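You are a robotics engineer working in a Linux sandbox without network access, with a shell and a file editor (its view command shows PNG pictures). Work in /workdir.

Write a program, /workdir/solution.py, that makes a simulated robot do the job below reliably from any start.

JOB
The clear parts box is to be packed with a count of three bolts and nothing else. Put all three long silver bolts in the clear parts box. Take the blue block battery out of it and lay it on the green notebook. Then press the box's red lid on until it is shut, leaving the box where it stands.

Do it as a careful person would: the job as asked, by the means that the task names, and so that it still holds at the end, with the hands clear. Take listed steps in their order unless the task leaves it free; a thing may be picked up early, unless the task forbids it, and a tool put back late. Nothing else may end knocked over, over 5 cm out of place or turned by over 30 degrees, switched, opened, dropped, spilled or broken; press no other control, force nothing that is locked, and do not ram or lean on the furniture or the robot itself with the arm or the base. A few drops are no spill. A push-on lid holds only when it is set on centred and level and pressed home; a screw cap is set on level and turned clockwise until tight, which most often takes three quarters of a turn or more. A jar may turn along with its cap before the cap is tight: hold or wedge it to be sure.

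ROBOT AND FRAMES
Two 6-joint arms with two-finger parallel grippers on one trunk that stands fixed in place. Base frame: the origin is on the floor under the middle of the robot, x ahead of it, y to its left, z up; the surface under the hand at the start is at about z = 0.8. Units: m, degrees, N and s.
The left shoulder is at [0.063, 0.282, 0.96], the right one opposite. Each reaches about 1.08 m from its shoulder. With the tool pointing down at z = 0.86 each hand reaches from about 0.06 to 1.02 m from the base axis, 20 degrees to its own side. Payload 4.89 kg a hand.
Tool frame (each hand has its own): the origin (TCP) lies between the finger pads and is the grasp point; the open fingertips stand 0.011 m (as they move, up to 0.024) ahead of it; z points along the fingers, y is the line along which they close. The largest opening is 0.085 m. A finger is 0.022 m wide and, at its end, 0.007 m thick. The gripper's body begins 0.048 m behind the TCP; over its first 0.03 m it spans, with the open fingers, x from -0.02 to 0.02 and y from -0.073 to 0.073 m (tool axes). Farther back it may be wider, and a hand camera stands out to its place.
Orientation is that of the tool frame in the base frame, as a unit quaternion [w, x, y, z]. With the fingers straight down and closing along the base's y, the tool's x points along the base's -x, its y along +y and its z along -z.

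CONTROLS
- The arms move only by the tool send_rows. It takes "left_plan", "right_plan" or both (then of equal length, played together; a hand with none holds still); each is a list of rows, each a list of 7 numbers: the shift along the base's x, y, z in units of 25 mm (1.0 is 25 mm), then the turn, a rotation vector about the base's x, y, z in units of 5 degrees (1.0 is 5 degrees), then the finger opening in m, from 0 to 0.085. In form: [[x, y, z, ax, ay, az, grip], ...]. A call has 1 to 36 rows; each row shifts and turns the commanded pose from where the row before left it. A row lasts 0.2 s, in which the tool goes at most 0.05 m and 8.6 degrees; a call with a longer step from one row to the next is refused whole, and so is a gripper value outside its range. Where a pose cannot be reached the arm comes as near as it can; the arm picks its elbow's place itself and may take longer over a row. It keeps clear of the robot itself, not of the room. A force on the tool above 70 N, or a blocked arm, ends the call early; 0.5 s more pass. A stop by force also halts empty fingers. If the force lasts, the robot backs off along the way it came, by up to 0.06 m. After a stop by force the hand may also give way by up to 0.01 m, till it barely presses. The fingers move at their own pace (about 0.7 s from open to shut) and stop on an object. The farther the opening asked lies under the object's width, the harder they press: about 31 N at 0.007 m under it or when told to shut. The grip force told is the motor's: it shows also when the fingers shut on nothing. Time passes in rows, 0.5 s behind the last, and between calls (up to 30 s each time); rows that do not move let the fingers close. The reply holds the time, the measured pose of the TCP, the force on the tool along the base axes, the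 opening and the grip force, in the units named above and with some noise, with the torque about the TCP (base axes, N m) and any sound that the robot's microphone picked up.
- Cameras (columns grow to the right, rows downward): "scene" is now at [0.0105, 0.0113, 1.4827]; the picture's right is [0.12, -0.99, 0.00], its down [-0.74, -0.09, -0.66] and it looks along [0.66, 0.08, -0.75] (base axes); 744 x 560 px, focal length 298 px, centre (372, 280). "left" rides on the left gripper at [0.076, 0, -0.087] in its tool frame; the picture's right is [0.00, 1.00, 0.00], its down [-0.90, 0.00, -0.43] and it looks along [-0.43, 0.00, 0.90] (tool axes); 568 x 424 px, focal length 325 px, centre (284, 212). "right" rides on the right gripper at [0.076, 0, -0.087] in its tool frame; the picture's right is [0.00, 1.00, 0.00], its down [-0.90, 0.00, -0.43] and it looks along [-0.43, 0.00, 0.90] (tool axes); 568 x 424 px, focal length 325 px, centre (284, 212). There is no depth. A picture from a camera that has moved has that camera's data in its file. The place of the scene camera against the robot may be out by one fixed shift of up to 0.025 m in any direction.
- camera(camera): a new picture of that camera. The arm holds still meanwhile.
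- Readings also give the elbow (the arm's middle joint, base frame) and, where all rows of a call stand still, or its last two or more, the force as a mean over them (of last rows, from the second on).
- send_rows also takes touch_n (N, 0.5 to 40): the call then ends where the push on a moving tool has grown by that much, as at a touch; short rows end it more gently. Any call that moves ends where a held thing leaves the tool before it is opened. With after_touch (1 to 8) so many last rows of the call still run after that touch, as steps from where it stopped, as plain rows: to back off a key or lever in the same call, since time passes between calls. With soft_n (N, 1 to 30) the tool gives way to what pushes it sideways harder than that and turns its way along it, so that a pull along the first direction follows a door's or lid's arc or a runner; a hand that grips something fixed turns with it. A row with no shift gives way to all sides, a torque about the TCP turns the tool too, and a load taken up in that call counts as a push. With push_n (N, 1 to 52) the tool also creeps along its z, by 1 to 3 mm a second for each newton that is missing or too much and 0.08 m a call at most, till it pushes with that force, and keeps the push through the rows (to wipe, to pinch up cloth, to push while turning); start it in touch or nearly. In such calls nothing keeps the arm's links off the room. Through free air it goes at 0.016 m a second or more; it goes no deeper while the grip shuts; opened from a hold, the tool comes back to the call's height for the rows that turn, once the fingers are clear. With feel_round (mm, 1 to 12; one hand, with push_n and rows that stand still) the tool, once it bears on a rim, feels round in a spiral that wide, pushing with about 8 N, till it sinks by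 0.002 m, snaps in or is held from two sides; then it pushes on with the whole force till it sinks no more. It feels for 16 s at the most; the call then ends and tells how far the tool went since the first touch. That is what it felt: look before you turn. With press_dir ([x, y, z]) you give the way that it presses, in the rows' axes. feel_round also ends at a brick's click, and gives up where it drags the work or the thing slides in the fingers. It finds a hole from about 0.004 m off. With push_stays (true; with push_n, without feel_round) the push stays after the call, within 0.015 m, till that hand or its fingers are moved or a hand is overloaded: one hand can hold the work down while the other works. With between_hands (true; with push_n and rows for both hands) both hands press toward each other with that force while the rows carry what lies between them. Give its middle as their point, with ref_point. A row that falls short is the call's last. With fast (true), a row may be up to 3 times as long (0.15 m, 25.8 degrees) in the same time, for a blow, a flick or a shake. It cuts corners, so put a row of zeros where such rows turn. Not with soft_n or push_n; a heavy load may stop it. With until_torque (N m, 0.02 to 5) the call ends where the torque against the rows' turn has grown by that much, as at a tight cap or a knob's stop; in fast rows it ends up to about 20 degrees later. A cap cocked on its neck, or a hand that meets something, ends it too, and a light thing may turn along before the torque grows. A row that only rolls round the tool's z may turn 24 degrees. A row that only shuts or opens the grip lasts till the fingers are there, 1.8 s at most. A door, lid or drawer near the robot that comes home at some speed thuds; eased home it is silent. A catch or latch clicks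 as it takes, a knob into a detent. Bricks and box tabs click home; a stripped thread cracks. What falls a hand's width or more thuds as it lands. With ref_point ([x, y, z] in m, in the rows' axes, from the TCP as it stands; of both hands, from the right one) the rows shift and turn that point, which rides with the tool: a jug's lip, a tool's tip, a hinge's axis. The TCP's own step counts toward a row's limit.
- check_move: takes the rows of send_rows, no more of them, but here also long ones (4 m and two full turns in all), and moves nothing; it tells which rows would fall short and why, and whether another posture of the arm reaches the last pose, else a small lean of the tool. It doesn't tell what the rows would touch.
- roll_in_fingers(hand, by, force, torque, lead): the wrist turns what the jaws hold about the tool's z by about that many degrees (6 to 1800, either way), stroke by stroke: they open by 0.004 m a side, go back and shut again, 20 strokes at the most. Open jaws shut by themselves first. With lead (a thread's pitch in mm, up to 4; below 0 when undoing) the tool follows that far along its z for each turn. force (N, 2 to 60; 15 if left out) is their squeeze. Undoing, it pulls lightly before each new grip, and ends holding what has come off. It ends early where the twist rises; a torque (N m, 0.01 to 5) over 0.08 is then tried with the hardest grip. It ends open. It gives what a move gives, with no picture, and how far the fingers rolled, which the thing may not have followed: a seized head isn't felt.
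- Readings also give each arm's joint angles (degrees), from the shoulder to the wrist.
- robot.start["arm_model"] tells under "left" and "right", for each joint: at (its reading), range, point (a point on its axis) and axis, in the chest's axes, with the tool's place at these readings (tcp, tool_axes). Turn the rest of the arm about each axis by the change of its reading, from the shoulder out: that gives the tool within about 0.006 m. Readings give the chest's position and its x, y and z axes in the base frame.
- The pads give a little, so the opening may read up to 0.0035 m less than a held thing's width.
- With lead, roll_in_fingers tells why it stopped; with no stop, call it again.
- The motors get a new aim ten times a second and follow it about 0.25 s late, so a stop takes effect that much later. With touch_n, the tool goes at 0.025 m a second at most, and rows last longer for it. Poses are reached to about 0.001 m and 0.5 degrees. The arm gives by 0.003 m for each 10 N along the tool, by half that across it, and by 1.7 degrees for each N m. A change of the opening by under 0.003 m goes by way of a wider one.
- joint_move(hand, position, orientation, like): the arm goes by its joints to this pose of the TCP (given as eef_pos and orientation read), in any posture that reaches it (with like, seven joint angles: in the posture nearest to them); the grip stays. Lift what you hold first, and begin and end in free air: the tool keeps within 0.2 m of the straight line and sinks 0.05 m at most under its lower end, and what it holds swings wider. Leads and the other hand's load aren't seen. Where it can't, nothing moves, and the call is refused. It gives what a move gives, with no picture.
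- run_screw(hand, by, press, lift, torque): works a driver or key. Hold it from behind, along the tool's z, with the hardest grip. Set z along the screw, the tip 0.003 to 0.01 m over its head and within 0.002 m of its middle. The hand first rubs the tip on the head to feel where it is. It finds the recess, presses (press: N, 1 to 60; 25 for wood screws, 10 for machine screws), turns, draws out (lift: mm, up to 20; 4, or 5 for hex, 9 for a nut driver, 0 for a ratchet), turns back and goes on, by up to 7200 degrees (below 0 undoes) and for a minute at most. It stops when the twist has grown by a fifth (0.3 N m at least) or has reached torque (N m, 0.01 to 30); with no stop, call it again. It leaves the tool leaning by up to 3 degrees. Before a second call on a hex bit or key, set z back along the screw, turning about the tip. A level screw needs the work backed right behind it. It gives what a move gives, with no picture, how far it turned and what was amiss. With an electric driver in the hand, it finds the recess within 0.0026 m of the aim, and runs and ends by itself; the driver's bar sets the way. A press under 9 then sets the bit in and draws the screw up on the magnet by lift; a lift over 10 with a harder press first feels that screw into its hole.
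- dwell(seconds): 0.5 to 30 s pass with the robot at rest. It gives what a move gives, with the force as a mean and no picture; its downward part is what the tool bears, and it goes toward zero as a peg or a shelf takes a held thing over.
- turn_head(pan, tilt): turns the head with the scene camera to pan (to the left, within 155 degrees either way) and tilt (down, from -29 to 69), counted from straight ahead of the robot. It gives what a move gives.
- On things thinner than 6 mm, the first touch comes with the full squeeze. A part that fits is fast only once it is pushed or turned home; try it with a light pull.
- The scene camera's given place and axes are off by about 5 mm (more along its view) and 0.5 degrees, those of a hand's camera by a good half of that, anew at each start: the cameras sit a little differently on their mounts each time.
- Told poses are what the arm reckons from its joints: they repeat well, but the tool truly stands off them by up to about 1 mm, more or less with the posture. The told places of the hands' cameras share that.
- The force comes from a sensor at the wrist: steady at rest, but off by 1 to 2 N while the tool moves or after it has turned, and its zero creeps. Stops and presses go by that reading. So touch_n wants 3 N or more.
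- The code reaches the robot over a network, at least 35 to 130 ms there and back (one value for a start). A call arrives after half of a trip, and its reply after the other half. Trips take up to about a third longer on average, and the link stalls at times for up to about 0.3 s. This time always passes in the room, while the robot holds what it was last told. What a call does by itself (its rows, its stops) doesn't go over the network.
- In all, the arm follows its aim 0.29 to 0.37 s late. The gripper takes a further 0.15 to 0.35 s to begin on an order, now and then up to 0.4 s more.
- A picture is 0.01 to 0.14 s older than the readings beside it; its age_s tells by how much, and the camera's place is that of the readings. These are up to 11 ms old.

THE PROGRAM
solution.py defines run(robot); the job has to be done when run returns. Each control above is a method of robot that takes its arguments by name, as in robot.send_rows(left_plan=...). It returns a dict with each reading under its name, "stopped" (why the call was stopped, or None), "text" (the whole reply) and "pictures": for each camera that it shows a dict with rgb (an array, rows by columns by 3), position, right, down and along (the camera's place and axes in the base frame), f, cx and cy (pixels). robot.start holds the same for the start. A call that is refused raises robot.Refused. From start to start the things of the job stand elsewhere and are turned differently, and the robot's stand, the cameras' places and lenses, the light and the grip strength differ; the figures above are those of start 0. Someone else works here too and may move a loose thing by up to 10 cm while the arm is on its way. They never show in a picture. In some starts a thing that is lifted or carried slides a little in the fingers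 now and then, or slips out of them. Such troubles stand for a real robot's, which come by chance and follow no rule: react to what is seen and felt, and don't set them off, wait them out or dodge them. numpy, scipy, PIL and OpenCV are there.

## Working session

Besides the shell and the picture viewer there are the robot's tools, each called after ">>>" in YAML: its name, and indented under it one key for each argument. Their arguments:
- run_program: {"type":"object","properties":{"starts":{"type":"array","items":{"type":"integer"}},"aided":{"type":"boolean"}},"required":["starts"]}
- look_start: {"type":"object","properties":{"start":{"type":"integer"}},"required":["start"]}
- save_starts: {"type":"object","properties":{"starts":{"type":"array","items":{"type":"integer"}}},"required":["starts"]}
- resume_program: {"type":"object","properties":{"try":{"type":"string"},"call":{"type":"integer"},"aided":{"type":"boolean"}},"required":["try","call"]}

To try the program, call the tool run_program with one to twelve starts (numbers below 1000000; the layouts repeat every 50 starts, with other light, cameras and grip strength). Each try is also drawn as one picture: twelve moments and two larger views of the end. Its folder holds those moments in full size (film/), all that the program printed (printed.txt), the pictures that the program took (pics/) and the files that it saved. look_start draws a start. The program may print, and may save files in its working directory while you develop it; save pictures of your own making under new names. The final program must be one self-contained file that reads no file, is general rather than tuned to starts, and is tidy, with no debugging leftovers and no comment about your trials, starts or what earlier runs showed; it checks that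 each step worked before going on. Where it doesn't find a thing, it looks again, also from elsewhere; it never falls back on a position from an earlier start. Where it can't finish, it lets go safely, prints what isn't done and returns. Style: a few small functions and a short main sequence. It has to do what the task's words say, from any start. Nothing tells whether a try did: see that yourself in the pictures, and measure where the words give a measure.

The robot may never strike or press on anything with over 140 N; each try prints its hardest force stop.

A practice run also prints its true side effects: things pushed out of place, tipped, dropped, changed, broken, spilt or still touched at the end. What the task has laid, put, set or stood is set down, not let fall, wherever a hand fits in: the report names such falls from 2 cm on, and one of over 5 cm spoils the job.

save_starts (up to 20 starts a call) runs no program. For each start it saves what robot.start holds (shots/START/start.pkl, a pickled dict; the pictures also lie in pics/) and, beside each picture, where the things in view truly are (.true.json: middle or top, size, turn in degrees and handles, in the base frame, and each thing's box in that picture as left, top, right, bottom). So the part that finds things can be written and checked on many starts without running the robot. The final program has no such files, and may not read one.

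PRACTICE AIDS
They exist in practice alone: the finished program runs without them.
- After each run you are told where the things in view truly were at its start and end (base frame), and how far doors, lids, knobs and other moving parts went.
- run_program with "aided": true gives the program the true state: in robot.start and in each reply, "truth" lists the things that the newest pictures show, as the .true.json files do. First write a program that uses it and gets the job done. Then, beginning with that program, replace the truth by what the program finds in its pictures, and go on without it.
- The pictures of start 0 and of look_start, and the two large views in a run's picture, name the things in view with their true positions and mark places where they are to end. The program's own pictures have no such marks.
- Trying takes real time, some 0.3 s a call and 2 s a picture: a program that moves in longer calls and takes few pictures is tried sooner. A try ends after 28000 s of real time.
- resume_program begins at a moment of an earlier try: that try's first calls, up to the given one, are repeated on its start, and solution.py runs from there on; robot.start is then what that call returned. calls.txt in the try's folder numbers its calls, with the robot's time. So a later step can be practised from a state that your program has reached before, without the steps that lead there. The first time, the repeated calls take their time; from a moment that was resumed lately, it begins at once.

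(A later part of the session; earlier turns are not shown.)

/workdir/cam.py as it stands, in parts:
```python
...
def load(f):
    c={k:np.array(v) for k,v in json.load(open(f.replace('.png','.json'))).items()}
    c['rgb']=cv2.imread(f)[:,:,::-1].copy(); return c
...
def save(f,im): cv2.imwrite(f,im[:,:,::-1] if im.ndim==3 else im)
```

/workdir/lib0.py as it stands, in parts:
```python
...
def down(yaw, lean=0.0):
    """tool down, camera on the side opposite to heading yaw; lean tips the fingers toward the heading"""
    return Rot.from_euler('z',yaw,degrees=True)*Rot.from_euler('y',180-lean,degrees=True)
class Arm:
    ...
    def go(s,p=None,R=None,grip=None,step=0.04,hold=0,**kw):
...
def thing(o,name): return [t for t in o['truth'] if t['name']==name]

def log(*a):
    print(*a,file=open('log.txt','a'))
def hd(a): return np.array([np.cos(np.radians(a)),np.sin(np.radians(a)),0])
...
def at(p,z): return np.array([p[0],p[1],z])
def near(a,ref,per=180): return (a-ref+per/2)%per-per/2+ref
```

>>> run_program:
  starts: [0]
  aided: true

```text
start 0: the program ran to its end; ended at 308 s after 267 calls; force stops 0; side effects: none; picture: runs/008_start0/film.png
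truly, at the start (base frame, m): long bolt middle [0.63, -0.009, 0.817], turned 127.0 degrees; clear parts box middle [0.87, 0.12, 0.83], turned -135.0 degrees; long bolt middle [0.69, -0.09, 0.817], turned 127.0 degrees; long bolt middle [0.694, 0.038, 0.817], turned 127.0 degrees; block battery middle [0.845, 0.096, 0.828], turned -135.0 degrees; notebook middle [0.693, -0.027, 0.806], turned -143.0 degrees; lid middle [0.583, -0.216, 0.818], turned -135.0 degrees; pliers middle [0.638, -0.327, 0.808], turned -143.0 degrees; cross screwdriver middle [0.788, -0.18, 0.815], turned -131.0 degrees; hand brush middle [0.462, -0.169, 0.818], turned -132.0 degrees; black fan lead middle [0.801, -0.369, 0.802]; insulating tape middle [0.644, -0.502, 0.809], turned -135.0 degrees; black banana plug middle [0.916, -0.259, 0.804], turned -135.0 degrees; fan rotor middle [0.912, -0.459, 0.848], turned to 0.0 degrees (shut 0.0, open 360.0); red fan lead middle [0.934, -0.348, 0.802]; test fan middle [0.912, -0.459, 0.844], turned -135.0 degrees
truly, at the end (base frame, m): long bolt middle [0.637, -0.001, 0.816], turned 126.0 degrees; clear parts box middle [0.87, 0.12, 0.83], turned -135.0 degrees; long bolt middle [0.689, -0.086, 0.816], turned 122.0 degrees; long bolt middle [0.7, 0.038, 0.816], turned 133.0 degrees; block battery middle [0.845, 0.096, 0.828], turned -135.0 degrees; notebook middle [0.694, -0.026, 0.806], turned -147.0 degrees; cross screwdriver middle [0.788, -0.18, 0.815], turned -131.0 degrees; spare servo middle [0.926, -0.085, 0.821], turned -150.0 degrees; lid middle [0.583, -0.216, 0.818], turned -135.0 degrees; spare servo middle [1.004, -0.085, 0.821], turned -110.0 degrees; burnt out servo middle [0.979, -0.166, 0.82], turned -127.0 degrees;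 pliers middle [0.638, -0.327, 0.808], turned -143.0 degrees; hand brush middle [0.462, -0.169, 0.818], turned -132.0 degrees; top tool cabinet drawer middle [0.599, -0.175, 0.537], slid to 0.0 (shut 0.0, open 0.315); black fan lead middle [0.801, -0.369, 0.802]; insulating tape middle [0.644, -0.502, 0.809], turned -135.0 degrees
truly, parts that move: fan rotor turns from 0 (shut) to 360 (open) degrees: 0 at the start, 0 to 0 on the way, 0 at the end; top tool cabinet drawer slides from 0 (shut) to 315 (open) mm: 0 at the start, 0 to 0 on the way, 0 at the end
```

```bash
cd /workdir; cat runs/008*/log.txt
```

```text
mid0 0 z 0.8366 0.8366 0.8369 F [0.5, 0.3, 0.9] gap 0.004 0.004 bolt 127.0 0 -> -0.0199 128.0 34 [0.844, 0.855]
mid0 0.002 z 0.8365 0.8365 0.8367 F [-0.4, -0.3, 0.5] gap 0.0036 0.0036 bolt 128.0 30 -> -0.0202 129.0 26 [0.845, 0.855]
mid-1 0 z 0.8366 0.8366 0.8366 F [-0.8, 0.4, 2.2] gap 0.0036 0.0036 bolt 129.0 30 -> -0.0201 130.0 25 [0.844, 0.854]
mid-1 0.002 z 0.8365 0.8365 0.8365 F [-0.4, 0.3, 2.6] gap 0.0036 0.0036 bolt 130.0 30 -> -0.0203 131.0 22 [0.844, 0.854]
+6 0 z 0.8367 0.8368 0.837 F [-0.3, 0.6, 0.8] gap 0.004 0.004 bolt 130.0 30 -> -0.0195 130.0 16 [0.845, 0.855]
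-6 0 z 0.8364 0.8364 0.8367 F [-0.1, -0.1, 0.7] gap 0.004 0.004 bolt 130.0 30 -> -0.0199 130.0 15 [0.845, 0.855]
+14 0.001 z 0.8365 0.8366 0.8367 F [0.0, -0.1, 0.4] gap 0.008 0.008 bolt 130.0 30 -> -0.0205 130.0 31 [0.845, 0.856]
-14 0.001 z 0.8366 0.8366 0.8369 F [-0.4, 0.4, 0.0] gap 0.0036 0.0036 bolt 129.0 30 -> -0.0203 130.0 28 [0.845, 0.855]
mid0 0 z 0.8366 0.8366 0.8372 F [0.1, 0.3, 1.5] gap 0.0036 0.0036 bolt 127.0 0 -> -0.0209 128.0 27 [0.843, 0.854]
mid0 0.002 z 0.8367 0.8367 0.8367 F [0.4, -0.6, 0.3] gap 0.0036 0.0036 bolt 128.0 30 -> -0.0196 129.0 22 [0.844, 0.855]
mid-1 0 z 0.8367 0.8367 0.8367 F [0.3, -0.1, 2.7] gap 0.004 0.004 bolt 128.0 30 -> -0.02 128.0 12 [0.845, 0.854]
mid-1 0.002 z 0.8365 0.8365 0.8365 F [0.7, 0.5, 3.0] gap 0.0036 0.0036 bolt 128.0 30 -> -0.0197 127.0 28 [0.844, 0.854]
+6 0 z 0.8367 0.8367 0.8368 F [-0.1, 0.3, 0.1] gap 0.0036 0.0036 bolt 127.0 30 -> -0.0197 126.0 26 [0.844, 0.855]
-6 0 z 0.8367 0.8368 0.8367 F [-0.4, 0.2, 0.3] gap 0.0036 0.0036 bolt 126.0 30 -> -0.0199 124.0 29 [0.845, 0.855]
+14 0.001 z 0.8367 0.8367 0.8369 F [-0.5, 0.4, -0.3] gap 0.008 0.008 bolt 124.0 30 -> -0.0203 125.0 30 [0.845, 0.856]
-14 0.001 z 0.8365 0.8365 0.8367 F [0.0, -0.1, 0.6] gap 0.0036 0.0036 bolt 125.0 30 -> -0.0196 124.0 18 [0.845, 0.856]
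mid0 0 z 0.8365 0.8366 0.8369 F [0.3, -0.4, 1.0] gap 0.0036 0.0036 bolt 127.0 0 -> -0.0209 128.0 25 [0.844, 0.855]
mid0 0.002 z 0.8367 0.8368 0.837 F [0.2, 0.4, 0.7] gap 0.0036 0.0036 bolt 128.0 30 -> -0.0203 129.0 26 [0.844, 0.855]
mid-1 0 z 0.8365 0.8365 0.8365 F [0.7, 0.9, 2.3] gap 0.0036 0.0036 bolt 129.0 30 -> -0.0202 130.0 29 [0.844, 0.854]
mid-1 0.002 z 0.8367 0.8367 0.8366 F [-1.0, -0.9, 2.3] gap 0.0036 0.0036 bolt 130.0 30 -> -0.0202 131.0 22 [0.844, 0.854]
+6 0 z 0.8368 0.8368 0.837 F [-0.2, 0.1, 0.1] gap 0.004 0.004 bolt 131.0 30 -> -0.02 132.0 13 [0.845, 0.855]
-6 0 z 0.8366 0.8366 0.8368 F [0.4, -0.2, 0.2] gap 0.0036 0.0036 bolt 131.0 30 -> -0.0205 132.0 23 [0.844, 0.855]
+14 0.001 z 0.8366 0.8366 0.8367 F [-0.2, -0.5, 0.2] gap 0.008 0.008 bolt 132.0 30 -> -0.0203 133.0 30 [0.845, 0.856]
-14 0.001 z 0.8366 0.8366 0.8369 F [-0.6, -0.2, -0.1] gap 0.0036 0.0036 bolt 132.0 30 -> -0.02 133.0 29 [0.844, 0.855]
```

```bash
cd /workdir; cat > aided2.py <<'E'
def run(robot):
    st=robot.start
    L=Arm(robot,'left'); R=Arm(robot,'right')
    seen=[]; shots=[]; rel={}
    def see(name,tag='',c='left'):
        o=robot.camera(camera=c)
        if tag: shots.append((tag,o['pictures'][c],o['truth'],L.p.copy(),L.R.as_matrix(),L.last['left_finger_gap']))
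        for t in o['truth']:
            if 'yaw' not in t: continue
            if not any(n==t['name'] and np.linalg.norm(np.array(t['centre'])-p)<0.004 for n,p in seen):
                if any(n==t['name'] for n,p in seen) and L.last['clock']>1: log('MOVED' if t['centre'][2]<0.84 else '   T',t['name'],t['centre'],t['yaw'],t['tilt'],tag,L.last['clock'])
                seen.append((t['name'],np.array(t['centre'])))
        return thing(o,name)
    def held(name,tag):
        ts=see(name,tag)
        if not ts: log('HELD',tag,'unseen',L.last['left_finger_gap']); return
        t=min(ts,key=lambda t:np.linalg.norm(t['centre']-L.p))
        log('HELD',tag,np.round(L.R.inv().apply(t['centre']-L.p)*1000),t['yaw'],t['tilt'],L.last['left_finger_gap'])
    try:
        see('lid',c='scene'); see('lid',c='right')
        R.go([0.35,-0.55,1.1])
        box=thing(st,'clear parts box')[0]; nb=thing(st,'notebook')[0]
        def viewbox(box,tag):
            Rv=down(-25,12); cam=at(box['centre'],0.86)-Rv.apply([-0.33,0,0.94])*0.22
            L.go(cam-Rv.apply([0.076,0,-0.087]),Rv,grip=0.085); return see('clear parts box',tag)[0]
        box=viewbox(box,'box0')
        k=0
        for n in range(6):
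            L.go(at(nb['centre'],0.97),down(0),grip=0.085)
            bs=[b for b in see('long bolt','nb') if np.linalg.norm(np.array(b['centre'][:2])-box['centre'][:2])>0.07]
            if not bs: break
            b=bs[0]; yaw=near(b['yaw'],-20)
            L.go(at(b['centre'],0.88),down(yaw),grip=0.06)
            b=min(see('long bolt','bolt'),key=lambda t:np.linalg.norm(t['centre']-L.p)); yaw=near(b['yaw'],yaw)
            L.go(at(b['centre'],0.85),down(yaw),grip=0.02); see('x','boltlow')
            L.go(at(b['centre'],0.82),touch_n=3,step=0.002)
            L.go(grip=0); held('long bolt','b0')
            L.go(at(L.p,0.90)); held('long bolt','b1')
            if L.last['left_finger_gap']<0.001: log('LOST'); continue
            by=near(box['yaw'],45); p=box['centre']+hd(by)*(0.03-0.009*min(k,2))
            Rb=down(by-90,20); tip=Rb.apply([0,0,0.021])
            L.go(at(p,0.885)-tip,Rb); held('long bolt','b2')
            if L.last['left_finger_gap']<0.001: log('LOST'); continue
            box=see('clear parts box')[0]
            by=near(box['yaw'],45); p=box['centre']+hd(by)*(0.03-0.009*min(k,2))+hd(by-90)*0.005
            L.go(at(p,0.885)-tip,Rb)
            L.go(at(p,0.816)-tip,touch_n=3,step=0.005); held('long bolt','b3')
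            L.go(grip=0.012)
            L.go(at(p,0.89)-tip); k+=1
            box=viewbox(box,'box')
        b=see('block battery')[0]; by=near(b['yaw'],45)
        Rb=down(by-90,28); tip=Rb.apply([0,0,0.022])
        p=at(b['centre'],0.835)-hd(by-90)*0.003-tip
        L.go(p+ez*0.05,Rb,grip=0.042); see('x','bat')
        L.go(p,touch_n=3,step=0.005)
        L.go(grip=0); held('block battery','c0')
        L.go(p+ez*0.07); held('block battery','c1')
        L.go(at(nb['centre'],0.91),down(30,0)); held('block battery','c2')
        L.go(at(nb['centre'],0.86),down(100,-62)); held('block battery','c3')
        L.go(at(nb['centre'],0.83),touch_n=3,step=0.003)
        L.go(grip=0.045)
        L.go(L.p+ez*0.08)
        L.go(at(nb['centre'],0.97),down(45),grip=0.085); see('x','nbbat')
        box=viewbox(box,'boxempty')
        by=near(box['yaw'],45); p=box['centre']-hd(by)*0.095
        L.go(at(p,0.93)-hd(-20)*0.02,down(by)); see('x','boxend')
        lid=thing(st,'lid')[0]
        L.go(at(lid['centre'],0.95),down(-45)); lid=see('lid','lid')[0]
        L.go(at(lid['centre'],0.93),down(45),grip=0.07)
        lid=see('lid','lid')[0]; ly=near(lid['yaw'],45)
        p=lid['centre']-hd(ly)*0.094
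        L.go(at(p,0.89),down(ly)); lid=see('lid','lidend')[0]; ly=near(lid['yaw'],45); p=lid['centre']-hd(ly)*0.094
        L.go(at(p,0.86),down(ly))
        L.go(at(p,0.826),touch_n=3,step=0.005)
        L.go(grip=0.056);L.go(grip=0); held('lid','l0')
        L.go(at(p,0.90),step=0.02); held('lid','l1')
        by=near(box['yaw'],45); p=box['centre']-hd(by)*0.0952
        L.go(at(p,0.895),down(by),step=0.03); held('lid','l2'); L.go(at(p,0.89),down(by))
        L.go(at(p,0.868),touch_n=4,step=0.0015); held('lid','l3')
        L.go(grip=0.065)
        L.go(L.p-hd(by)*0.02+ez*0.03); box=viewbox(box,'lidon')
        Rb=down(by-90,20); tip=Rb.apply([0.011,0,0.024])
        L.go(at(box['centre'],0.88)-tip,Rb,grip=0)
        L.go(at(box['centre'],0.85)-tip,touch_n=35,step=0.002)
        L.go(at(box['centre'],0.9)-tip); viewbox(box,'lidshut'); log('END',see('lid')[0]['centre'],see('lid')[0]['tilt'])
    finally:
        pickle.dump(shots,open('shots.pkl','wb'))
E
cat lib0.py aided2.py > solution.py
```

```text
(no output)
```

>>> run_program:
  starts: [1,2,3,4,5,6,7,8]
  aided: true

```text
start 1: the program crashed; ended at 155 s after 132 calls; force stops 0; side effects: none; picture: runs/009_start1/film.png
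truly, at the start (base frame, m): long bolt middle [0.725, 0.105, 0.817], turned 40.0 degrees; clear parts box middle [0.905, 0.156, 0.83], turned -135.0 degrees; long bolt middle [0.648, 0.042, 0.817], turned 40.0 degrees; long bolt middle [0.776, 0.044, 0.817], turned 40.0 degrees; block battery middle [0.88, 0.131, 0.828], turned -135.0 degrees; notebook middle [0.711, 0.042, 0.806], turned 130.0 degrees; lid middle [0.619, -0.18, 0.818], turned -135.0 degrees; pliers middle [0.673, -0.291, 0.808], turned -143.0 degrees; hand brush middle [0.498, -0.133, 0.818], turned -132.0 degrees; cross screwdriver middle [0.824, -0.145, 0.815], turned -131.0 degrees; insulating tape middle [0.679, -0.467, 0.809], turned -135.0 degrees; black fan lead middle [0.836, -0.333, 0.802]
truly, at the end (base frame, m): long bolt middle [0.933, 0.178, 0.807], turned -44.0 degrees; clear parts box middle [0.907, 0.159, 0.83], turned -135.0 degrees; long bolt middle [0.928, 0.172, 0.807], turned -45.0 degrees; long bolt middle [0.91, 0.161, 0.807], turned -53.0 degrees; block battery middle [0.716, 0.017, 0.822], turned 10.0 degrees; notebook middle [0.711, 0.041, 0.806], turned 130.0 degrees; hex key middle [1.015, 0.053, 0.802], turned -125.0 degrees; wire offcut middle [1.024, 0.015, 0.801], turned -55.0 degrees; spare servo middle [0.962, -0.049, 0.821], turned -150.0 degrees; spare servo middle [1.039, -0.049, 0.821], turned -110.0 degrees; square usb plug middle [1.157, 0.08, 0.809], turned -133.0 degrees; cross screwdriver middle [0.824, -0.145, 0.815], turned -131.0 degrees; burnt out servo middle [1.015, -0.131, 0.82], turned -127.0 degrees; controller board middle [1.191, 0.034, 0.807], turned -133.0 degrees; breadboard middle [1.175, -0.031, 0.804], turned -129.0 degrees; green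 link wire middle [1.167, -0.057, 0.822]
truly, parts that move: top tool cabinet drawer slides from 0 (shut) to 315 (open) mm: 0 at the start, 0 to 0 on the way, 0 at the end; fan rotor turns from 0 (shut) to 360 (open) degrees: 0 at the start, 0 to 0 on the way, 0 at the end; second tool cabinet drawer slides from 0 (shut) to 315 (open) mm: 0 at the start, 0 to 0 on the way, 0 at the end
Traceback (most recent call last):
  File "solution.py", line 123, in run
    L.go(at(box['centre'],0.9)-tip); viewbox(box,'lidshut'); log('END',see('lid')[0]['centre'],see('lid')[0]['tilt'])
                                                                       ~~~~~~~~~~^^^
IndexError: list index out of range

start 2: the program crashed; ended at 160 s after 134 calls; force stops 0; side effects: none; picture: runs/009_start2/film.png
truly, at the start (base frame, m): long bolt middle [0.688, 0.025, 0.817], turned 134.0 degrees; clear parts box middle [0.976, 0.156, 0.83], turned -135.0 degrees; long bolt middle [0.746, 0.08, 0.817], turned 134.0 degrees; block battery middle [0.951, 0.131, 0.828], turned -135.0 degrees; notebook middle [0.752, 0.016, 0.806], turned -136.0 degrees; hand brush middle [0.568, -0.133, 0.818], turned -132.0 degrees; lid middle [0.689, -0.18, 0.818], turned -135.0 degrees; pliers middle [0.744, -0.291, 0.808], turned -143.0 degrees; insulating tape middle [0.75, -0.467, 0.809], turned -135.0 degrees
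truly, at the end (base frame, m): long bolt middle [1.003, 0.172, 0.807], turned 137.0 degrees; clear parts box middle [0.976, 0.156, 0.83], turned -136.0 degrees; long bolt middle [0.872, 0.034, 0.803], turned -161.0 degrees; block battery middle [0.756, -0.009, 0.822], turned 10.0 degrees; notebook middle [0.752, 0.016, 0.806], turned -136.0 degrees; hex key middle [1.085, 0.053, 0.802], turned -125.0 degrees; wire offcut middle [1.095, 0.015, 0.801], turned -55.0 degrees; spare servo middle [1.032, -0.049, 0.821], turned -150.0 degrees; spare servo middle [1.11, -0.049, 0.821], turned -110.0 degrees; square usb plug middle [1.228, 0.08, 0.809], turned -133.0 degrees; cross screwdriver middle [0.894, -0.145, 0.815], turned -131.0 degrees; burnt out servo middle [1.085, -0.131, 0.82], turned -127.0 degrees; controller board middle [1.262, 0.034, 0.807], turned -133.0 degrees; breadboard middle [1.246, -0.031, 0.804], turned -129.0 degrees; green link wire middle [1.237, -0.057, 0.822]; green link wire middle [1.252, -0.045, 0.819]
truly, parts that move: top tool cabinet drawer slides from 0 (shut) to 315 (open) mm: 0 at the start, 0 to 0 on the way, 0 at the end; upper arm link turns from 15 (shut) to 165 (open) degrees: 42.8 at the start, 42.8 to 42.8 on the way, 42.8 at the end; fan rotor turns from 0 (shut) to 360 (open) degrees: 0 at the start, 0 to 0 on the way, 0 at the end; second tool cabinet drawer slides from 0 (shut) to 315 (open) mm: 0 at the start, 0 to 0 on the way, 0 at the end
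Traceback (most recent call last):
  File "solution.py", line 123, in run
    L.go(at(box['centre'],0.9)-tip); viewbox(box,'lidshut'); log('END',see('lid')[0]['centre'],see('lid')[0]['tilt'])
                                                                       ~~~~~~~~~~^^^
IndexError: list index out of range

start 3: the program ran to its end; ended at 143 s after 120 calls; force stops 0; side effects: none; picture: runs/009_start3/film.png
truly, at the start (base frame, m): long bolt middle [0.712, 0.001, 0.817], turned 136.0 degrees; clear parts box middle [0.976, 0.156, 0.83], turned -135.0 degrees; long bolt middle [0.784, -0.069, 0.817], turned 136.0 degrees; long bolt middle [0.768, 0.058, 0.817], turned 136.0 degrees; block battery middle [0.951, 0.131, 0.828], turned -135.0 degrees; notebook middle [0.777, -0.006, 0.806], turned -134.0 degrees; hand brush middle [0.568, -0.133, 0.818], turned -132.0 degrees; lid middle [0.689, -0.18, 0.818], turned -135.0 degrees; pliers middle [0.744, -0.291, 0.808], turned -143.0 degrees
truly, at the end (base frame, m): clear parts box middle [0.977, 0.156, 0.83], turned -136.0 degrees; block battery middle [0.782, -0.032, 0.822], turned 10.0 degrees; notebook middle [0.777, -0.006, 0.806], turned -134.0 degrees; lid middle [0.977, 0.156, 0.859], turned -136.0 degrees; hex key middle [1.085, 0.053, 0.802], turned -125.0 degrees; wire offcut middle [1.095, 0.015, 0.801], turned -55.0 degrees; spare servo middle [1.032, -0.049, 0.821], turned -150.0 degrees; spare servo middle [1.11, -0.049, 0.821], turned -110.0 degrees; square usb plug middle [1.228, 0.08, 0.809], turned -133.0 degrees; cross screwdriver middle [0.894, -0.145, 0.815], turned -131.0 degrees; burnt out servo middle [1.085, -0.131, 0.82], turned -127.0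 degrees; controller board middle [1.262, 0.034, 0.807], turned -133.0 degrees; breadboard middle [1.246, -0.031, 0.804], turned -129.0 degrees; green link wire middle [1.237, -0.057, 0.822]; green link wire middle [1.252, -0.045, 0.819]; red power wire middle [1.273, -0.032, 0.829]
truly, parts that move: top tool cabinet drawer slides from 0 (shut) to 315 (open) mm: 0 at the start, 0 to 0 on the way, 0 at the end; upper arm link turns from 15 (shut) to 165 (open) degrees: 42.8 at the start, 42.8 to 42.8 on the way, 42.8 at the end; fan rotor turns from 0 (shut) to 360 (open) degrees: 0 at the start, 0 to 0 on the way, 0 at the end; second tool cabinet drawer slides from 0 (shut) to 315 (open) mm: 0 at the start, 0 to 0 on the way, 0 at the end

start 4: the program ran to its end; ended at 138 s after 120 calls; force stops 0; side effects: none; picture: runs/009_start4/film.png
truly, at the start (base frame, m): long bolt middle [0.753, -0.072, 0.817], turned -129.0 degrees; clear parts box middle [0.94, 0.12, 0.83], turned -135.0 degrees; long bolt middle [0.815, 0.006, 0.817], turned -129.0 degrees; long bolt middle [0.69, -0.022, 0.817], turned -129.0 degrees; block battery middle [0.916, 0.096, 0.828], turned -135.0 degrees; notebook middle [0.754, -0.007, 0.806], turned -39.0 degrees; hand brush middle [0.533, -0.169, 0.818], turned -132.0 degrees; lid middle [0.654, -0.216, 0.818], turned -135.0 degrees; pliers middle [0.709, -0.327, 0.808], turned -143.0 degrees
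truly, at the end (base frame, m): clear parts box middle [0.943, 0.124, 0.83], turned -137.0 degrees; block battery middle [0.758, -0.03, 0.822], turned 10.0 degrees; notebook middle [0.754, -0.007, 0.806], turned -39.0 degrees; lid middle [0.939, 0.121, 0.868], turned -136.0 degrees; hex key middle [1.05, 0.018, 0.802], turned -125.0 degrees; wire offcut middle [1.06, -0.02, 0.801], turned -55.0 degrees; spare servo middle [0.997, -0.085, 0.821], turned -150.0 degrees; spare servo middle [1.075, -0.085, 0.821], turned -110.0 degrees; square usb plug middle [1.192, 0.045, 0.809], turned -133.0 degrees; cross screwdriver middle [0.859, -0.18, 0.815], turned -131.0 degrees; burnt out servo middle [1.05, -0.166, 0.82], turned -127.0 degrees; controller board middle [1.227, -0.001, 0.807], turned -133.0 degrees; breadboard middle [1.21, -0.067, 0.804], turned -129.0 degrees; green link wire middle [1.202, -0.092, 0.822]; green link wire middle [1.217, -0.08, 0.819]; red power wire middle [1.238, -0.067, 0.829]
truly, parts that move: top tool cabinet drawer slides from 0 (shut) to 315 (open) mm: 0 at the start, 0 to 0 on the way, 0 at the end; fan rotor turns from 0 (shut) to 360 (open) degrees: 0 at the start, 0 to 0 on the way, 0 at the end; second tool cabinet drawer slides from 0 (shut) to 315 (open) mm: 0 at the start, 0 to 0 on the way, 0 at the end

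start 5: the program ran to its end; ended at 156 s after 131 calls; force stops 0; side effects: none; picture: runs/009_start5/film.png
truly, at the start (base frame, m): long bolt middle [0.587, -0.001, 0.817], turned 143.0 degrees; clear parts box middle [0.87, 0.12, 0.83], turned -135.0 degrees; long bolt middle [0.667, -0.061, 0.817], turned 143.0 degrees; long bolt middle [0.635, 0.063, 0.817], turned 143.0 degrees; block battery middle [0.845, 0.095, 0.828], turned -135.0 degrees; notebook middle [0.652, 0.0, 0.806], turned -127.0 degrees; lid middle [0.583, -0.216, 0.818], turned -135.0 degrees; hand brush middle [0.462, -0.169, 0.818], turned -132.0 degrees; pliers middle [0.638, -0.327, 0.808], turned -143.0 degrees
truly, at the end (base frame, m): clear parts box middle [0.872, 0.124, 0.83], turned -135.0 degrees; block battery middle [0.657, -0.026, 0.822], turned 10.0 degrees; notebook middle [0.652, 0.0, 0.806], turned -127.0 degrees; lid middle [0.871, 0.123, 0.864], turned -135.0 degrees; hex key middle [0.979, 0.018, 0.802], turned -125.0 degrees; wire offcut middle [0.989, -0.02, 0.801], turned -55.0 degrees; spare servo middle [0.926, -0.085, 0.821], turned -150.0 degrees; spare servo middle [1.004, -0.085, 0.821], turned -110.0 degrees; square usb plug middle [1.122, 0.045, 0.809], turned -133.0 degrees; cross screwdriver middle [0.788, -0.18, 0.815], turned -131.0 degrees; burnt out servo middle [0.979, -0.166, 0.82], turned -127.0 degrees; controller board middle [1.156, -0.001, 0.807], turned -133.0 degrees; breadboard middle [1.14, -0.067, 0.804], turned -129.0 degrees; green link wire middle [1.131, -0.093, 0.822]; green link wire middle [1.146, -0.08, 0.819]; red power wire middle [1.167, -0.068, 0.829]
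truly, parts that move: top tool cabinet drawer slides from 0 (shut) to 315 (open) mm: 0 at the start, 0 to 0 on the way, 0 at the end; fan rotor turns from 0 (shut) to 360 (open) degrees: 0 at the start, 0 to 0 on the way, 0 at the end; second tool cabinet drawer slides from 0 (shut) to 315 (open) mm: 0 at the start, 0 to 0 on the way, 0 at the end

start 6: the program ran to its end; ended at 142 s after 120 calls; force stops 0; side effects: none; picture: runs/009_start6/film.png
truly, at the start (base frame, m): clear parts box middle [0.905, 0.156, 0.83], turned -135.0 degrees; long bolt middle [0.701, 0.089, 0.817], turned -25.0 degrees; long bolt middle [0.758, -0.025, 0.817], turned -25.0 degrees; block battery middle [0.88, 0.131, 0.828], turned -135.0 degrees; notebook middle [0.728, 0.033, 0.806], turned 65.0 degrees; lid middle [0.619, -0.18, 0.818], turned -135.0 degrees; hand brush middle [0.498, -0.133, 0.818], turned -132.0 degrees; pliers middle [0.673, -0.291, 0.808], turned -143.0 degrees; cross screwdriver middle [0.824, -0.145, 0.815], turned -131.0 degrees
truly, at the end (base frame, m): clear parts box middle [0.908, 0.16, 0.83], turned -135.0 degrees; block battery middle [0.733, 0.009, 0.822], turned 10.0 degrees; notebook middle [0.728, 0.032, 0.806], turned 65.0 degrees; lid middle [0.906, 0.16, 0.865], turned -135.0 degrees; hex key middle [1.015, 0.053, 0.802], turned -125.0 degrees; wire offcut middle [1.024, 0.015, 0.801], turned -55.0 degrees; spare servo middle [0.962, -0.049, 0.821], turned -150.0 degrees; spare servo middle [1.039, -0.049, 0.821], turned -110.0 degrees; square usb plug middle [1.157, 0.08, 0.809], turned -133.0 degrees; cross screwdriver middle [0.824, -0.145, 0.815], turned -131.0 degrees; burnt out servo middle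 [1.015, -0.131, 0.82], turned -127.0 degrees; controller board middle [1.191, 0.034, 0.807], turned -133.0 degrees; breadboard middle [1.175, -0.031, 0.804], turned -129.0 degrees; green link wire middle [1.167, -0.057, 0.822]; green link wire middle [1.181, -0.045, 0.819]; red power wire middle [1.203, -0.032, 0.829]
truly, parts that move: upper arm link turns from 15 (shut) to 165 (open) degrees: 42.8 at the start, 42.8 to 42.8 on the way, 42.8 at the end; top tool cabinet drawer slides from 0 (shut) to 315 (open) mm: 0 at the start, 0 to 0 on the way, 0 at the end; fan rotor turns from 0 (shut) to 360 (open) degrees: 0 at the start, 0 to 0 on the way, 0 at the end; second tool cabinet drawer slides from 0 (shut) to 315 (open) mm: 0 at the start, 0 to 0 on the way, 0 at the end

start 7: the program ran to its end; ended at 142 s after 120 calls; force stops 0; side effects: tub was pushed out of place; picture: runs/009_start7/film.png
truly, at the start (base frame, m): long bolt middle [0.672, 0.035, 0.817], turned 141.0 degrees; clear parts box middle [0.905, 0.156, 0.83], turned -135.0 degrees; long bolt middle [0.749, -0.028, 0.817], turned 141.0 degrees; long bolt middle [0.722, 0.097, 0.817], turned 141.0 degrees; block battery middle [0.88, 0.131, 0.828], turned -135.0 degrees; notebook middle [0.737, 0.034, 0.806], turned -129.0 degrees; lid middle [0.619, -0.18, 0.818], turned -135.0 degrees; hand brush middle [0.498, -0.133, 0.818], turned -132.0 degrees; pliers middle [0.673, -0.291, 0.808], turned -143.0 degrees; insulating tape middle [0.679, -0.467, 0.809], turned -135.0 degrees; cross screwdriver middle [0.824, -0.145, 0.815], turned -131.0 degrees; black fan lead middle [0.836, -0.333, 0.802]
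truly, at the end (base frame, m): long bolt middle [1.038, 0.3, 0.807], turned 134.0 degrees; clear parts box middle [1.014, 0.285, 0.83], turned -135.0 degrees; long bolt middle [1.033, 0.296, 0.807], turned 139.0 degrees; long bolt middle [1.026, 0.286, 0.807], turned 130.0 degrees; block battery middle [0.742, 0.008, 0.822], turned 10.0 degrees; notebook middle [0.737, 0.034, 0.806], turned -129.0 degrees; lid middle [0.903, 0.154, 0.818], turned -133.0 degrees; hex key middle [1.015, 0.053, 0.802], turned -125.0 degrees; square usb plug middle [1.157, 0.08, 0.809], turned -133.0 degrees; wire offcut middle [1.024, 0.015, 0.801], turned -55.0 degrees; controller board middle [1.191, 0.034, 0.807], turned -133.0 degrees; spare servo middle [0.962, -0.049, 0.821], turned -150.0 degrees; spare servo middle [1.039, -0.049, 0.821], turned -110.0 degrees; breadboard middle [1.175, -0.031, 0.804], turned -129.0 degrees; red jumper wire middle [1.239, -0.011, 0.845]; brown jumper wire middle [1.24, -0.009, 0.843]
truly, parts that move: top tool cabinet drawer slides from 0 (shut) to 315 (open) mm: 0 at the start, 0 to 0 on the way, 0 at the end; upper arm link turns from 15 (shut) to 165 (open) degrees: 42.8 at the start, 42.8 to 42.8 on the way, 42.8 at the end; fan rotor turns from 0 (shut) to 360 (open) degrees: 0 at the start, 0 to 0 on the way, 0 at the end; second tool cabinet drawer slides from 0 (shut) to 315 (open) mm: 0 at the start, 0 to 0 on the way, 0 at the end

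start 8: the program ran to its end; ended at 144 s after 120 calls; force stops 0; side effects: none; picture: runs/009_start8/film.png
truly, at the start (base frame, m): long bolt middle [0.733, 0.087, 0.817], turned -41.0 degrees; clear parts box middle [0.87, 0.191, 0.83], turned -135.0 degrees; long bolt middle [0.658, 0.153, 0.817], turned -41.0 degrees; long bolt middle [0.68, 0.027, 0.817], turned -41.0 degrees; block battery middle [0.845, 0.166, 0.828], turned -135.0 degrees; notebook middle [0.668, 0.091, 0.806], turned 49.0 degrees; lid middle [0.583, -0.145, 0.818], turned -135.0 degrees; hand brush middle [0.462, -0.098, 0.818], turned -132.0 degrees; pliers middle [0.638, -0.256, 0.808], turned -143.0 degrees; cross screwdriver middle [0.788, -0.11, 0.815], turned -131.0 degrees; insulating tape middle [0.643, -0.431, 0.809], turned -135.0 degrees; black fan lead middle [0.801, -0.298, 0.802]
truly, at the end (base frame, m): clear parts box middle [0.872, 0.193, 0.83], turned -136.0 degrees; block battery middle [0.672, 0.066, 0.822], turned 10.0 degrees; notebook middle [0.668, 0.091, 0.806], turned 48.0 degrees; lid middle [0.872, 0.193, 0.859], turned -136.0 degrees; hex key middle [0.979, 0.088, 0.802], turned -125.0 degrees; spare servo middle [0.926, -0.014, 0.821], turned -150.0 degrees; spare servo middle [1.004, -0.014, 0.821], turned -110.0 degrees; square usb plug middle [1.122, 0.116, 0.809], turned -133.0 degrees; cross screwdriver middle [0.788, -0.11, 0.815], turned -131.0 degrees; burnt out servo middle [0.979, -0.095, 0.82], turned -127.0 degrees; controller board middle [1.156, 0.07, 0.807], turned -133.0 degrees; breadboard middle [1.14, 0.004, 0.804], turned -129.0 degrees; green link wire middle [1.131, -0.022, 0.822]; green link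 wire middle [1.146, -0.009, 0.819]; red power wire middle [1.167, 0.003, 0.829]; red jumper wire middle [1.203, 0.025, 0.845]
truly, parts that move: top tool cabinet drawer slides from 0 (shut) to 315 (open) mm: 0 at the start, 0 to 0 on the way, 0 at the end; fan rotor turns from 0 (shut) to 360 (open) degrees: 0 at the start, 0 to 0 on the way, 0 at the end; second tool cabinet drawer slides from 0 (shut) to 315 (open) mm: 0 at the start, 0 to 0 on the way, 0 at the end
```

```bash
cd /workdir; for s in 1 2 3 4 5 6 7 8; do echo "== $s"; grep -E "HELD|LOST|END|heard|left the|stopped" runs/009_start$s/log.txt | python3 -c "
import sys,re,numpy as np
prev=None
for l in sys.stdin:
    m=re.match(r'HELD (\w+) \[(.*?)\]',l)
    if m:
        v=np.array(m[2].split(),float)
        if m[1][1]!='0' and abs(v-prev).max()>1.1: print(prev,l.strip())
        prev=v
    else: print(re.sub(r'F \[.*\] gap','gap',l.strip()))
"; grep MOVED runs/009_start$s/log.txt | grep -v -E " b3| nbbat|, 0.807\]" | head -8; done
```

```text
== 1
[0.8793 0.1641 0.9054] gap 0.0 stopped in row 11 (left hand): the held thing left the tool; the comma
[ 0. -0. 21.] HELD b2 [ 91. -53.  82.] -3.0 90 0.0
LOST
[ 0. -0. 20.] HELD b2 [ 2. -0. 20.] -44.0 23 0.004
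[ 0.6516 -0.1308  0.8993] gap 0.0 stopped in row 7 (left hand): the held thing left the tool; the comman
[-93.  -0.   7.] HELD l2 [ 12. -27.  79.] -135.0 3 0.0
[ 12. -27.  79.] HELD l3 [303. -51.  49.] -135.0 3 0.0
MOVED spare servo [1.039, -0.049, 0.821] -110.0 0 box0 5.9
MOVED long bolt [0.796, 0.144, 0.803] -3.0 90 b2 19.5
MOVED block battery [0.883, 0.135, 0.828] -135.0 0 c0 96.3
MOVED lid [0.662, -0.159, 0.82] -135.0 3 l2 135.1
== 2
[ 0. 82. 21.] HELD b1 [-0. 82. 84.] 134.0 30 0.0
LOST
[ 1.  0. 20.] HELD b1 [ 0.  3. 84.] 139.0 30 0.0
LOST
[0.942  0.1389 0.9064] gap 0.0 stopped in row 8 (left hand): the held thing left the tool; the comman
[-0.  0. 20.] HELD b2 [  33. -151.   86.] 135.0 90 0.0
LOST
[ 1.  1. 22.] HELD b3 [-1.  1. 22.] 137.0 98 0.004
[0.9762 0.1665 0.9061] gap 0.0 stopped in row 8 (left hand): the held thing left the tool; the comman
[ 1. -0. 20.] HELD b2 [19. 24. 98.] 138.0 90 0.0
LOST
[ 0. -0. 20.] HELD b1 [ -4. -10.  97.] -161.0 90 0.0
LOST
[ 1. -1. 28.] HELD c3 [ 0.  1. 29.] 10.0 90 0.0264
[ 0.6226 -0.2463  0.8996] gap 0.0 stopped in row 4 (left hand): the held thing left the tool; the comman
[-94.  -0.   8.] HELD l1 [-94.  -0.  82.] -135.0 0 0.0
[-94.  -0.  82.] HELD l2 [345. -43.  77.] -135.0 0 0.0
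[345. -43.  77.] HELD l3 [345. -42.  52.] -135.0 0 0.0
MOVED spare servo [1.11, -0.049, 0.821] -110.0 0 box0 6.1
MOVED long bolt [0.757, -0.047, 0.817] 134.0 0 nb 8.3
MOVED long bolt [0.765, -0.012, 0.816] 136.0 30 boltlow 12.2
MOVED long bolt [0.829, 0.037, 0.816] 135.0 90 b2 42.1
MOVED long bolt [0.87, 0.045, 0.803] 162.0 30 b2 79.0
MOVED long bolt [0.872, 0.034, 0.803] -161.0 90 b1 91.8
== 3
[-1. -0. 20.] HELD b2 [ 1.  0. 20.] 135.0 21 0.004
[0.9774 0.1562 0.8894] gap 0.0  {'heard': 'snap'}
END [0.977, 0.156, 0.859] 0
MOVED spare servo [1.11, -0.049, 0.821] -110.0 0 box0 6.0
== 4
[-93.   1.   7.] HELD l3 [-92.   1.  -1.] -136.0 6 0.05
END [0.939, 0.121, 0.868] 7
MOVED spare servo [1.075, -0.085, 0.821] -110.0 0 box0 5.4
MOVED clear parts box [0.943, 0.124, 0.83] -135.0 0 box 72.2
== 5
[-22. -57.  21.] HELD b1 [-22. -57.  84.] 132.0 30 0.0
LOST
[-94.  -0.   7.] HELD l3 [-94.  -1.   4.] -135.0 3 0.05
END [0.871, 0.123, 0.864] 4
MOVED spare servo [1.004, -0.085, 0.821] -110.0 0 box0 6.1
MOVED clear parts box [0.872, 0.124, 0.83] -135.0 0 box 29.2
MOVED block battery [0.847, 0.099, 0.828] -135.0 0 box 29.2
MOVED long bolt [0.894, 0.135, 0.808] 140.0 26 box 52.1
MOVED long bolt [0.619, 0.005, 0.816] 132.0 30 boltlow 58.0
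== 6
[-0.  1. 29.] HELD c3 [ 0. -1. 28.] 10.0 90 0.0264
[-95.   1.   7.] HELD l3 [-93.   0.   7.] -135.0 0 0.05
END [0.906, 0.16, 0.865] 4
MOVED long bolt [0.792, 0.047, 0.817] -25.0 0 box0 5.7
MOVED spare servo [1.039, -0.049, 0.821] -110.0 0 box0 5.7
MOVED clear parts box [0.907, 0.16, 0.83] -135.0 0 box 29.7
MOVED block battery [0.882, 0.135, 0.828] -135.0 0 box 29.7
MOVED wire offcut [1.115, -0.098, 0.801] -105.0 0 lidshut 141.5
== 7
[ 1. -1. 20.] HELD b2 [ 1.  1. 20.] 134.0 29 0.0036
[ 0.  0. 28.] HELD c2 [ 0. -0. 31.] -60.0 27 0.0264
[ 0. -0. 31.] HELD c3 [ 1. -0. 29.] 10.0 89 0.0264
[-93.   0.   7.] HELD l2 [-94.   0.  13.] -135.0 4 0.05
END [0.903, 0.154, 0.818] 0
MOVED spare servo [1.039, -0.049, 0.821] -110.0 0 box0 6.0
MOVED long bolt [0.731, 0.026, 0.816] 145.0 30 bolt 9.6
MOVED clear parts box [0.907, 0.16, 0.83] -135.0 0 box 28.4
MOVED block battery [0.882, 0.135, 0.828] -135.0 0 box 28.4
MOVED clear parts box [1.013, 0.284, 0.83] -135.0 0 l2 122.8
MOVED lid [0.903, 0.154, 0.818] -133.0 0 lidon 132.5
== 8
[-1. -1. 20.] HELD b2 [-0.  1. 22.] -44.0 32 0.0036
[-0.  0. 29.] HELD c3 [-2.  0. 29.] 10.0 85 0.0264
[0.8743 0.1919 0.8894] gap 0.0  {'heard': 'snap'}
END [0.872, 0.193, 0.859] 0
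MOVED spare servo [1.004, -0.014, 0.821] -110.0 0 box0 6.0
MOVED clear parts box [0.872, 0.195, 0.83] -135.0 0 box 28.9
MOVED block battery [0.847, 0.17, 0.828] -135.0 0 box 28.9
```

```bash
cd /workdir; cat >> cam.py <<'E'
import pickle,glob
def shots(pattern,tags=None):
    for f in sorted(glob.glob(f'runs/{pattern}/shots.pkl')):
        for i,s in enumerate(pickle.load(open(f,'rb'))):
            if tags is None or s[0] in tags: yield (f.split('/')[1]+':%d'%i,)+tuple(s)
def tile(ims,nc,f,scale=1,labels=None):
    ims=[cv2.resize(i if i.ndim==3 else np.dstack([i]*3),None,fx=scale,fy=scale,interpolation=cv2.INTER_AREA if scale<1 else cv2.INTER_CUBIC) for i in ims]
    h=max(i.shape[0] for i in ims); w=max(i.shape[1] for i in ims)
    W=np.zeros((h*((len(ims)+nc-1)//nc),w*nc,3),np.uint8)
    for k,i in enumerate(ims):
        i=np.ascontiguousarray(i)
        if labels: cv2.putText(i,labels[k],(2,12),0,0.42,(0,0,0),3); cv2.putText(i,labels[k],(2,12),0,0.42,(255,255,0))
        W[h*(k//nc):h*(k//nc)+i.shape[0],w*(k%nc):w*(k%nc)+i.shape[1]]=i
    save(f,W)
E
python3 - <<'E'
from cam import *
ims=[];lb=[]
for s in range(1,9):
    S=list(shots(f'009_start{s}'))
    for tag,k in (('box',-1),('nb',0 if s>2 else 1 if s==1 else -1)):
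        x=[q for q in S if q[1]==tag][k]; ims.append(x[2]['rgb']); lb.append(x[0])
tile(ims,4,'pics/a.png',0.85,lb)
E
```

```text
(no output)
```

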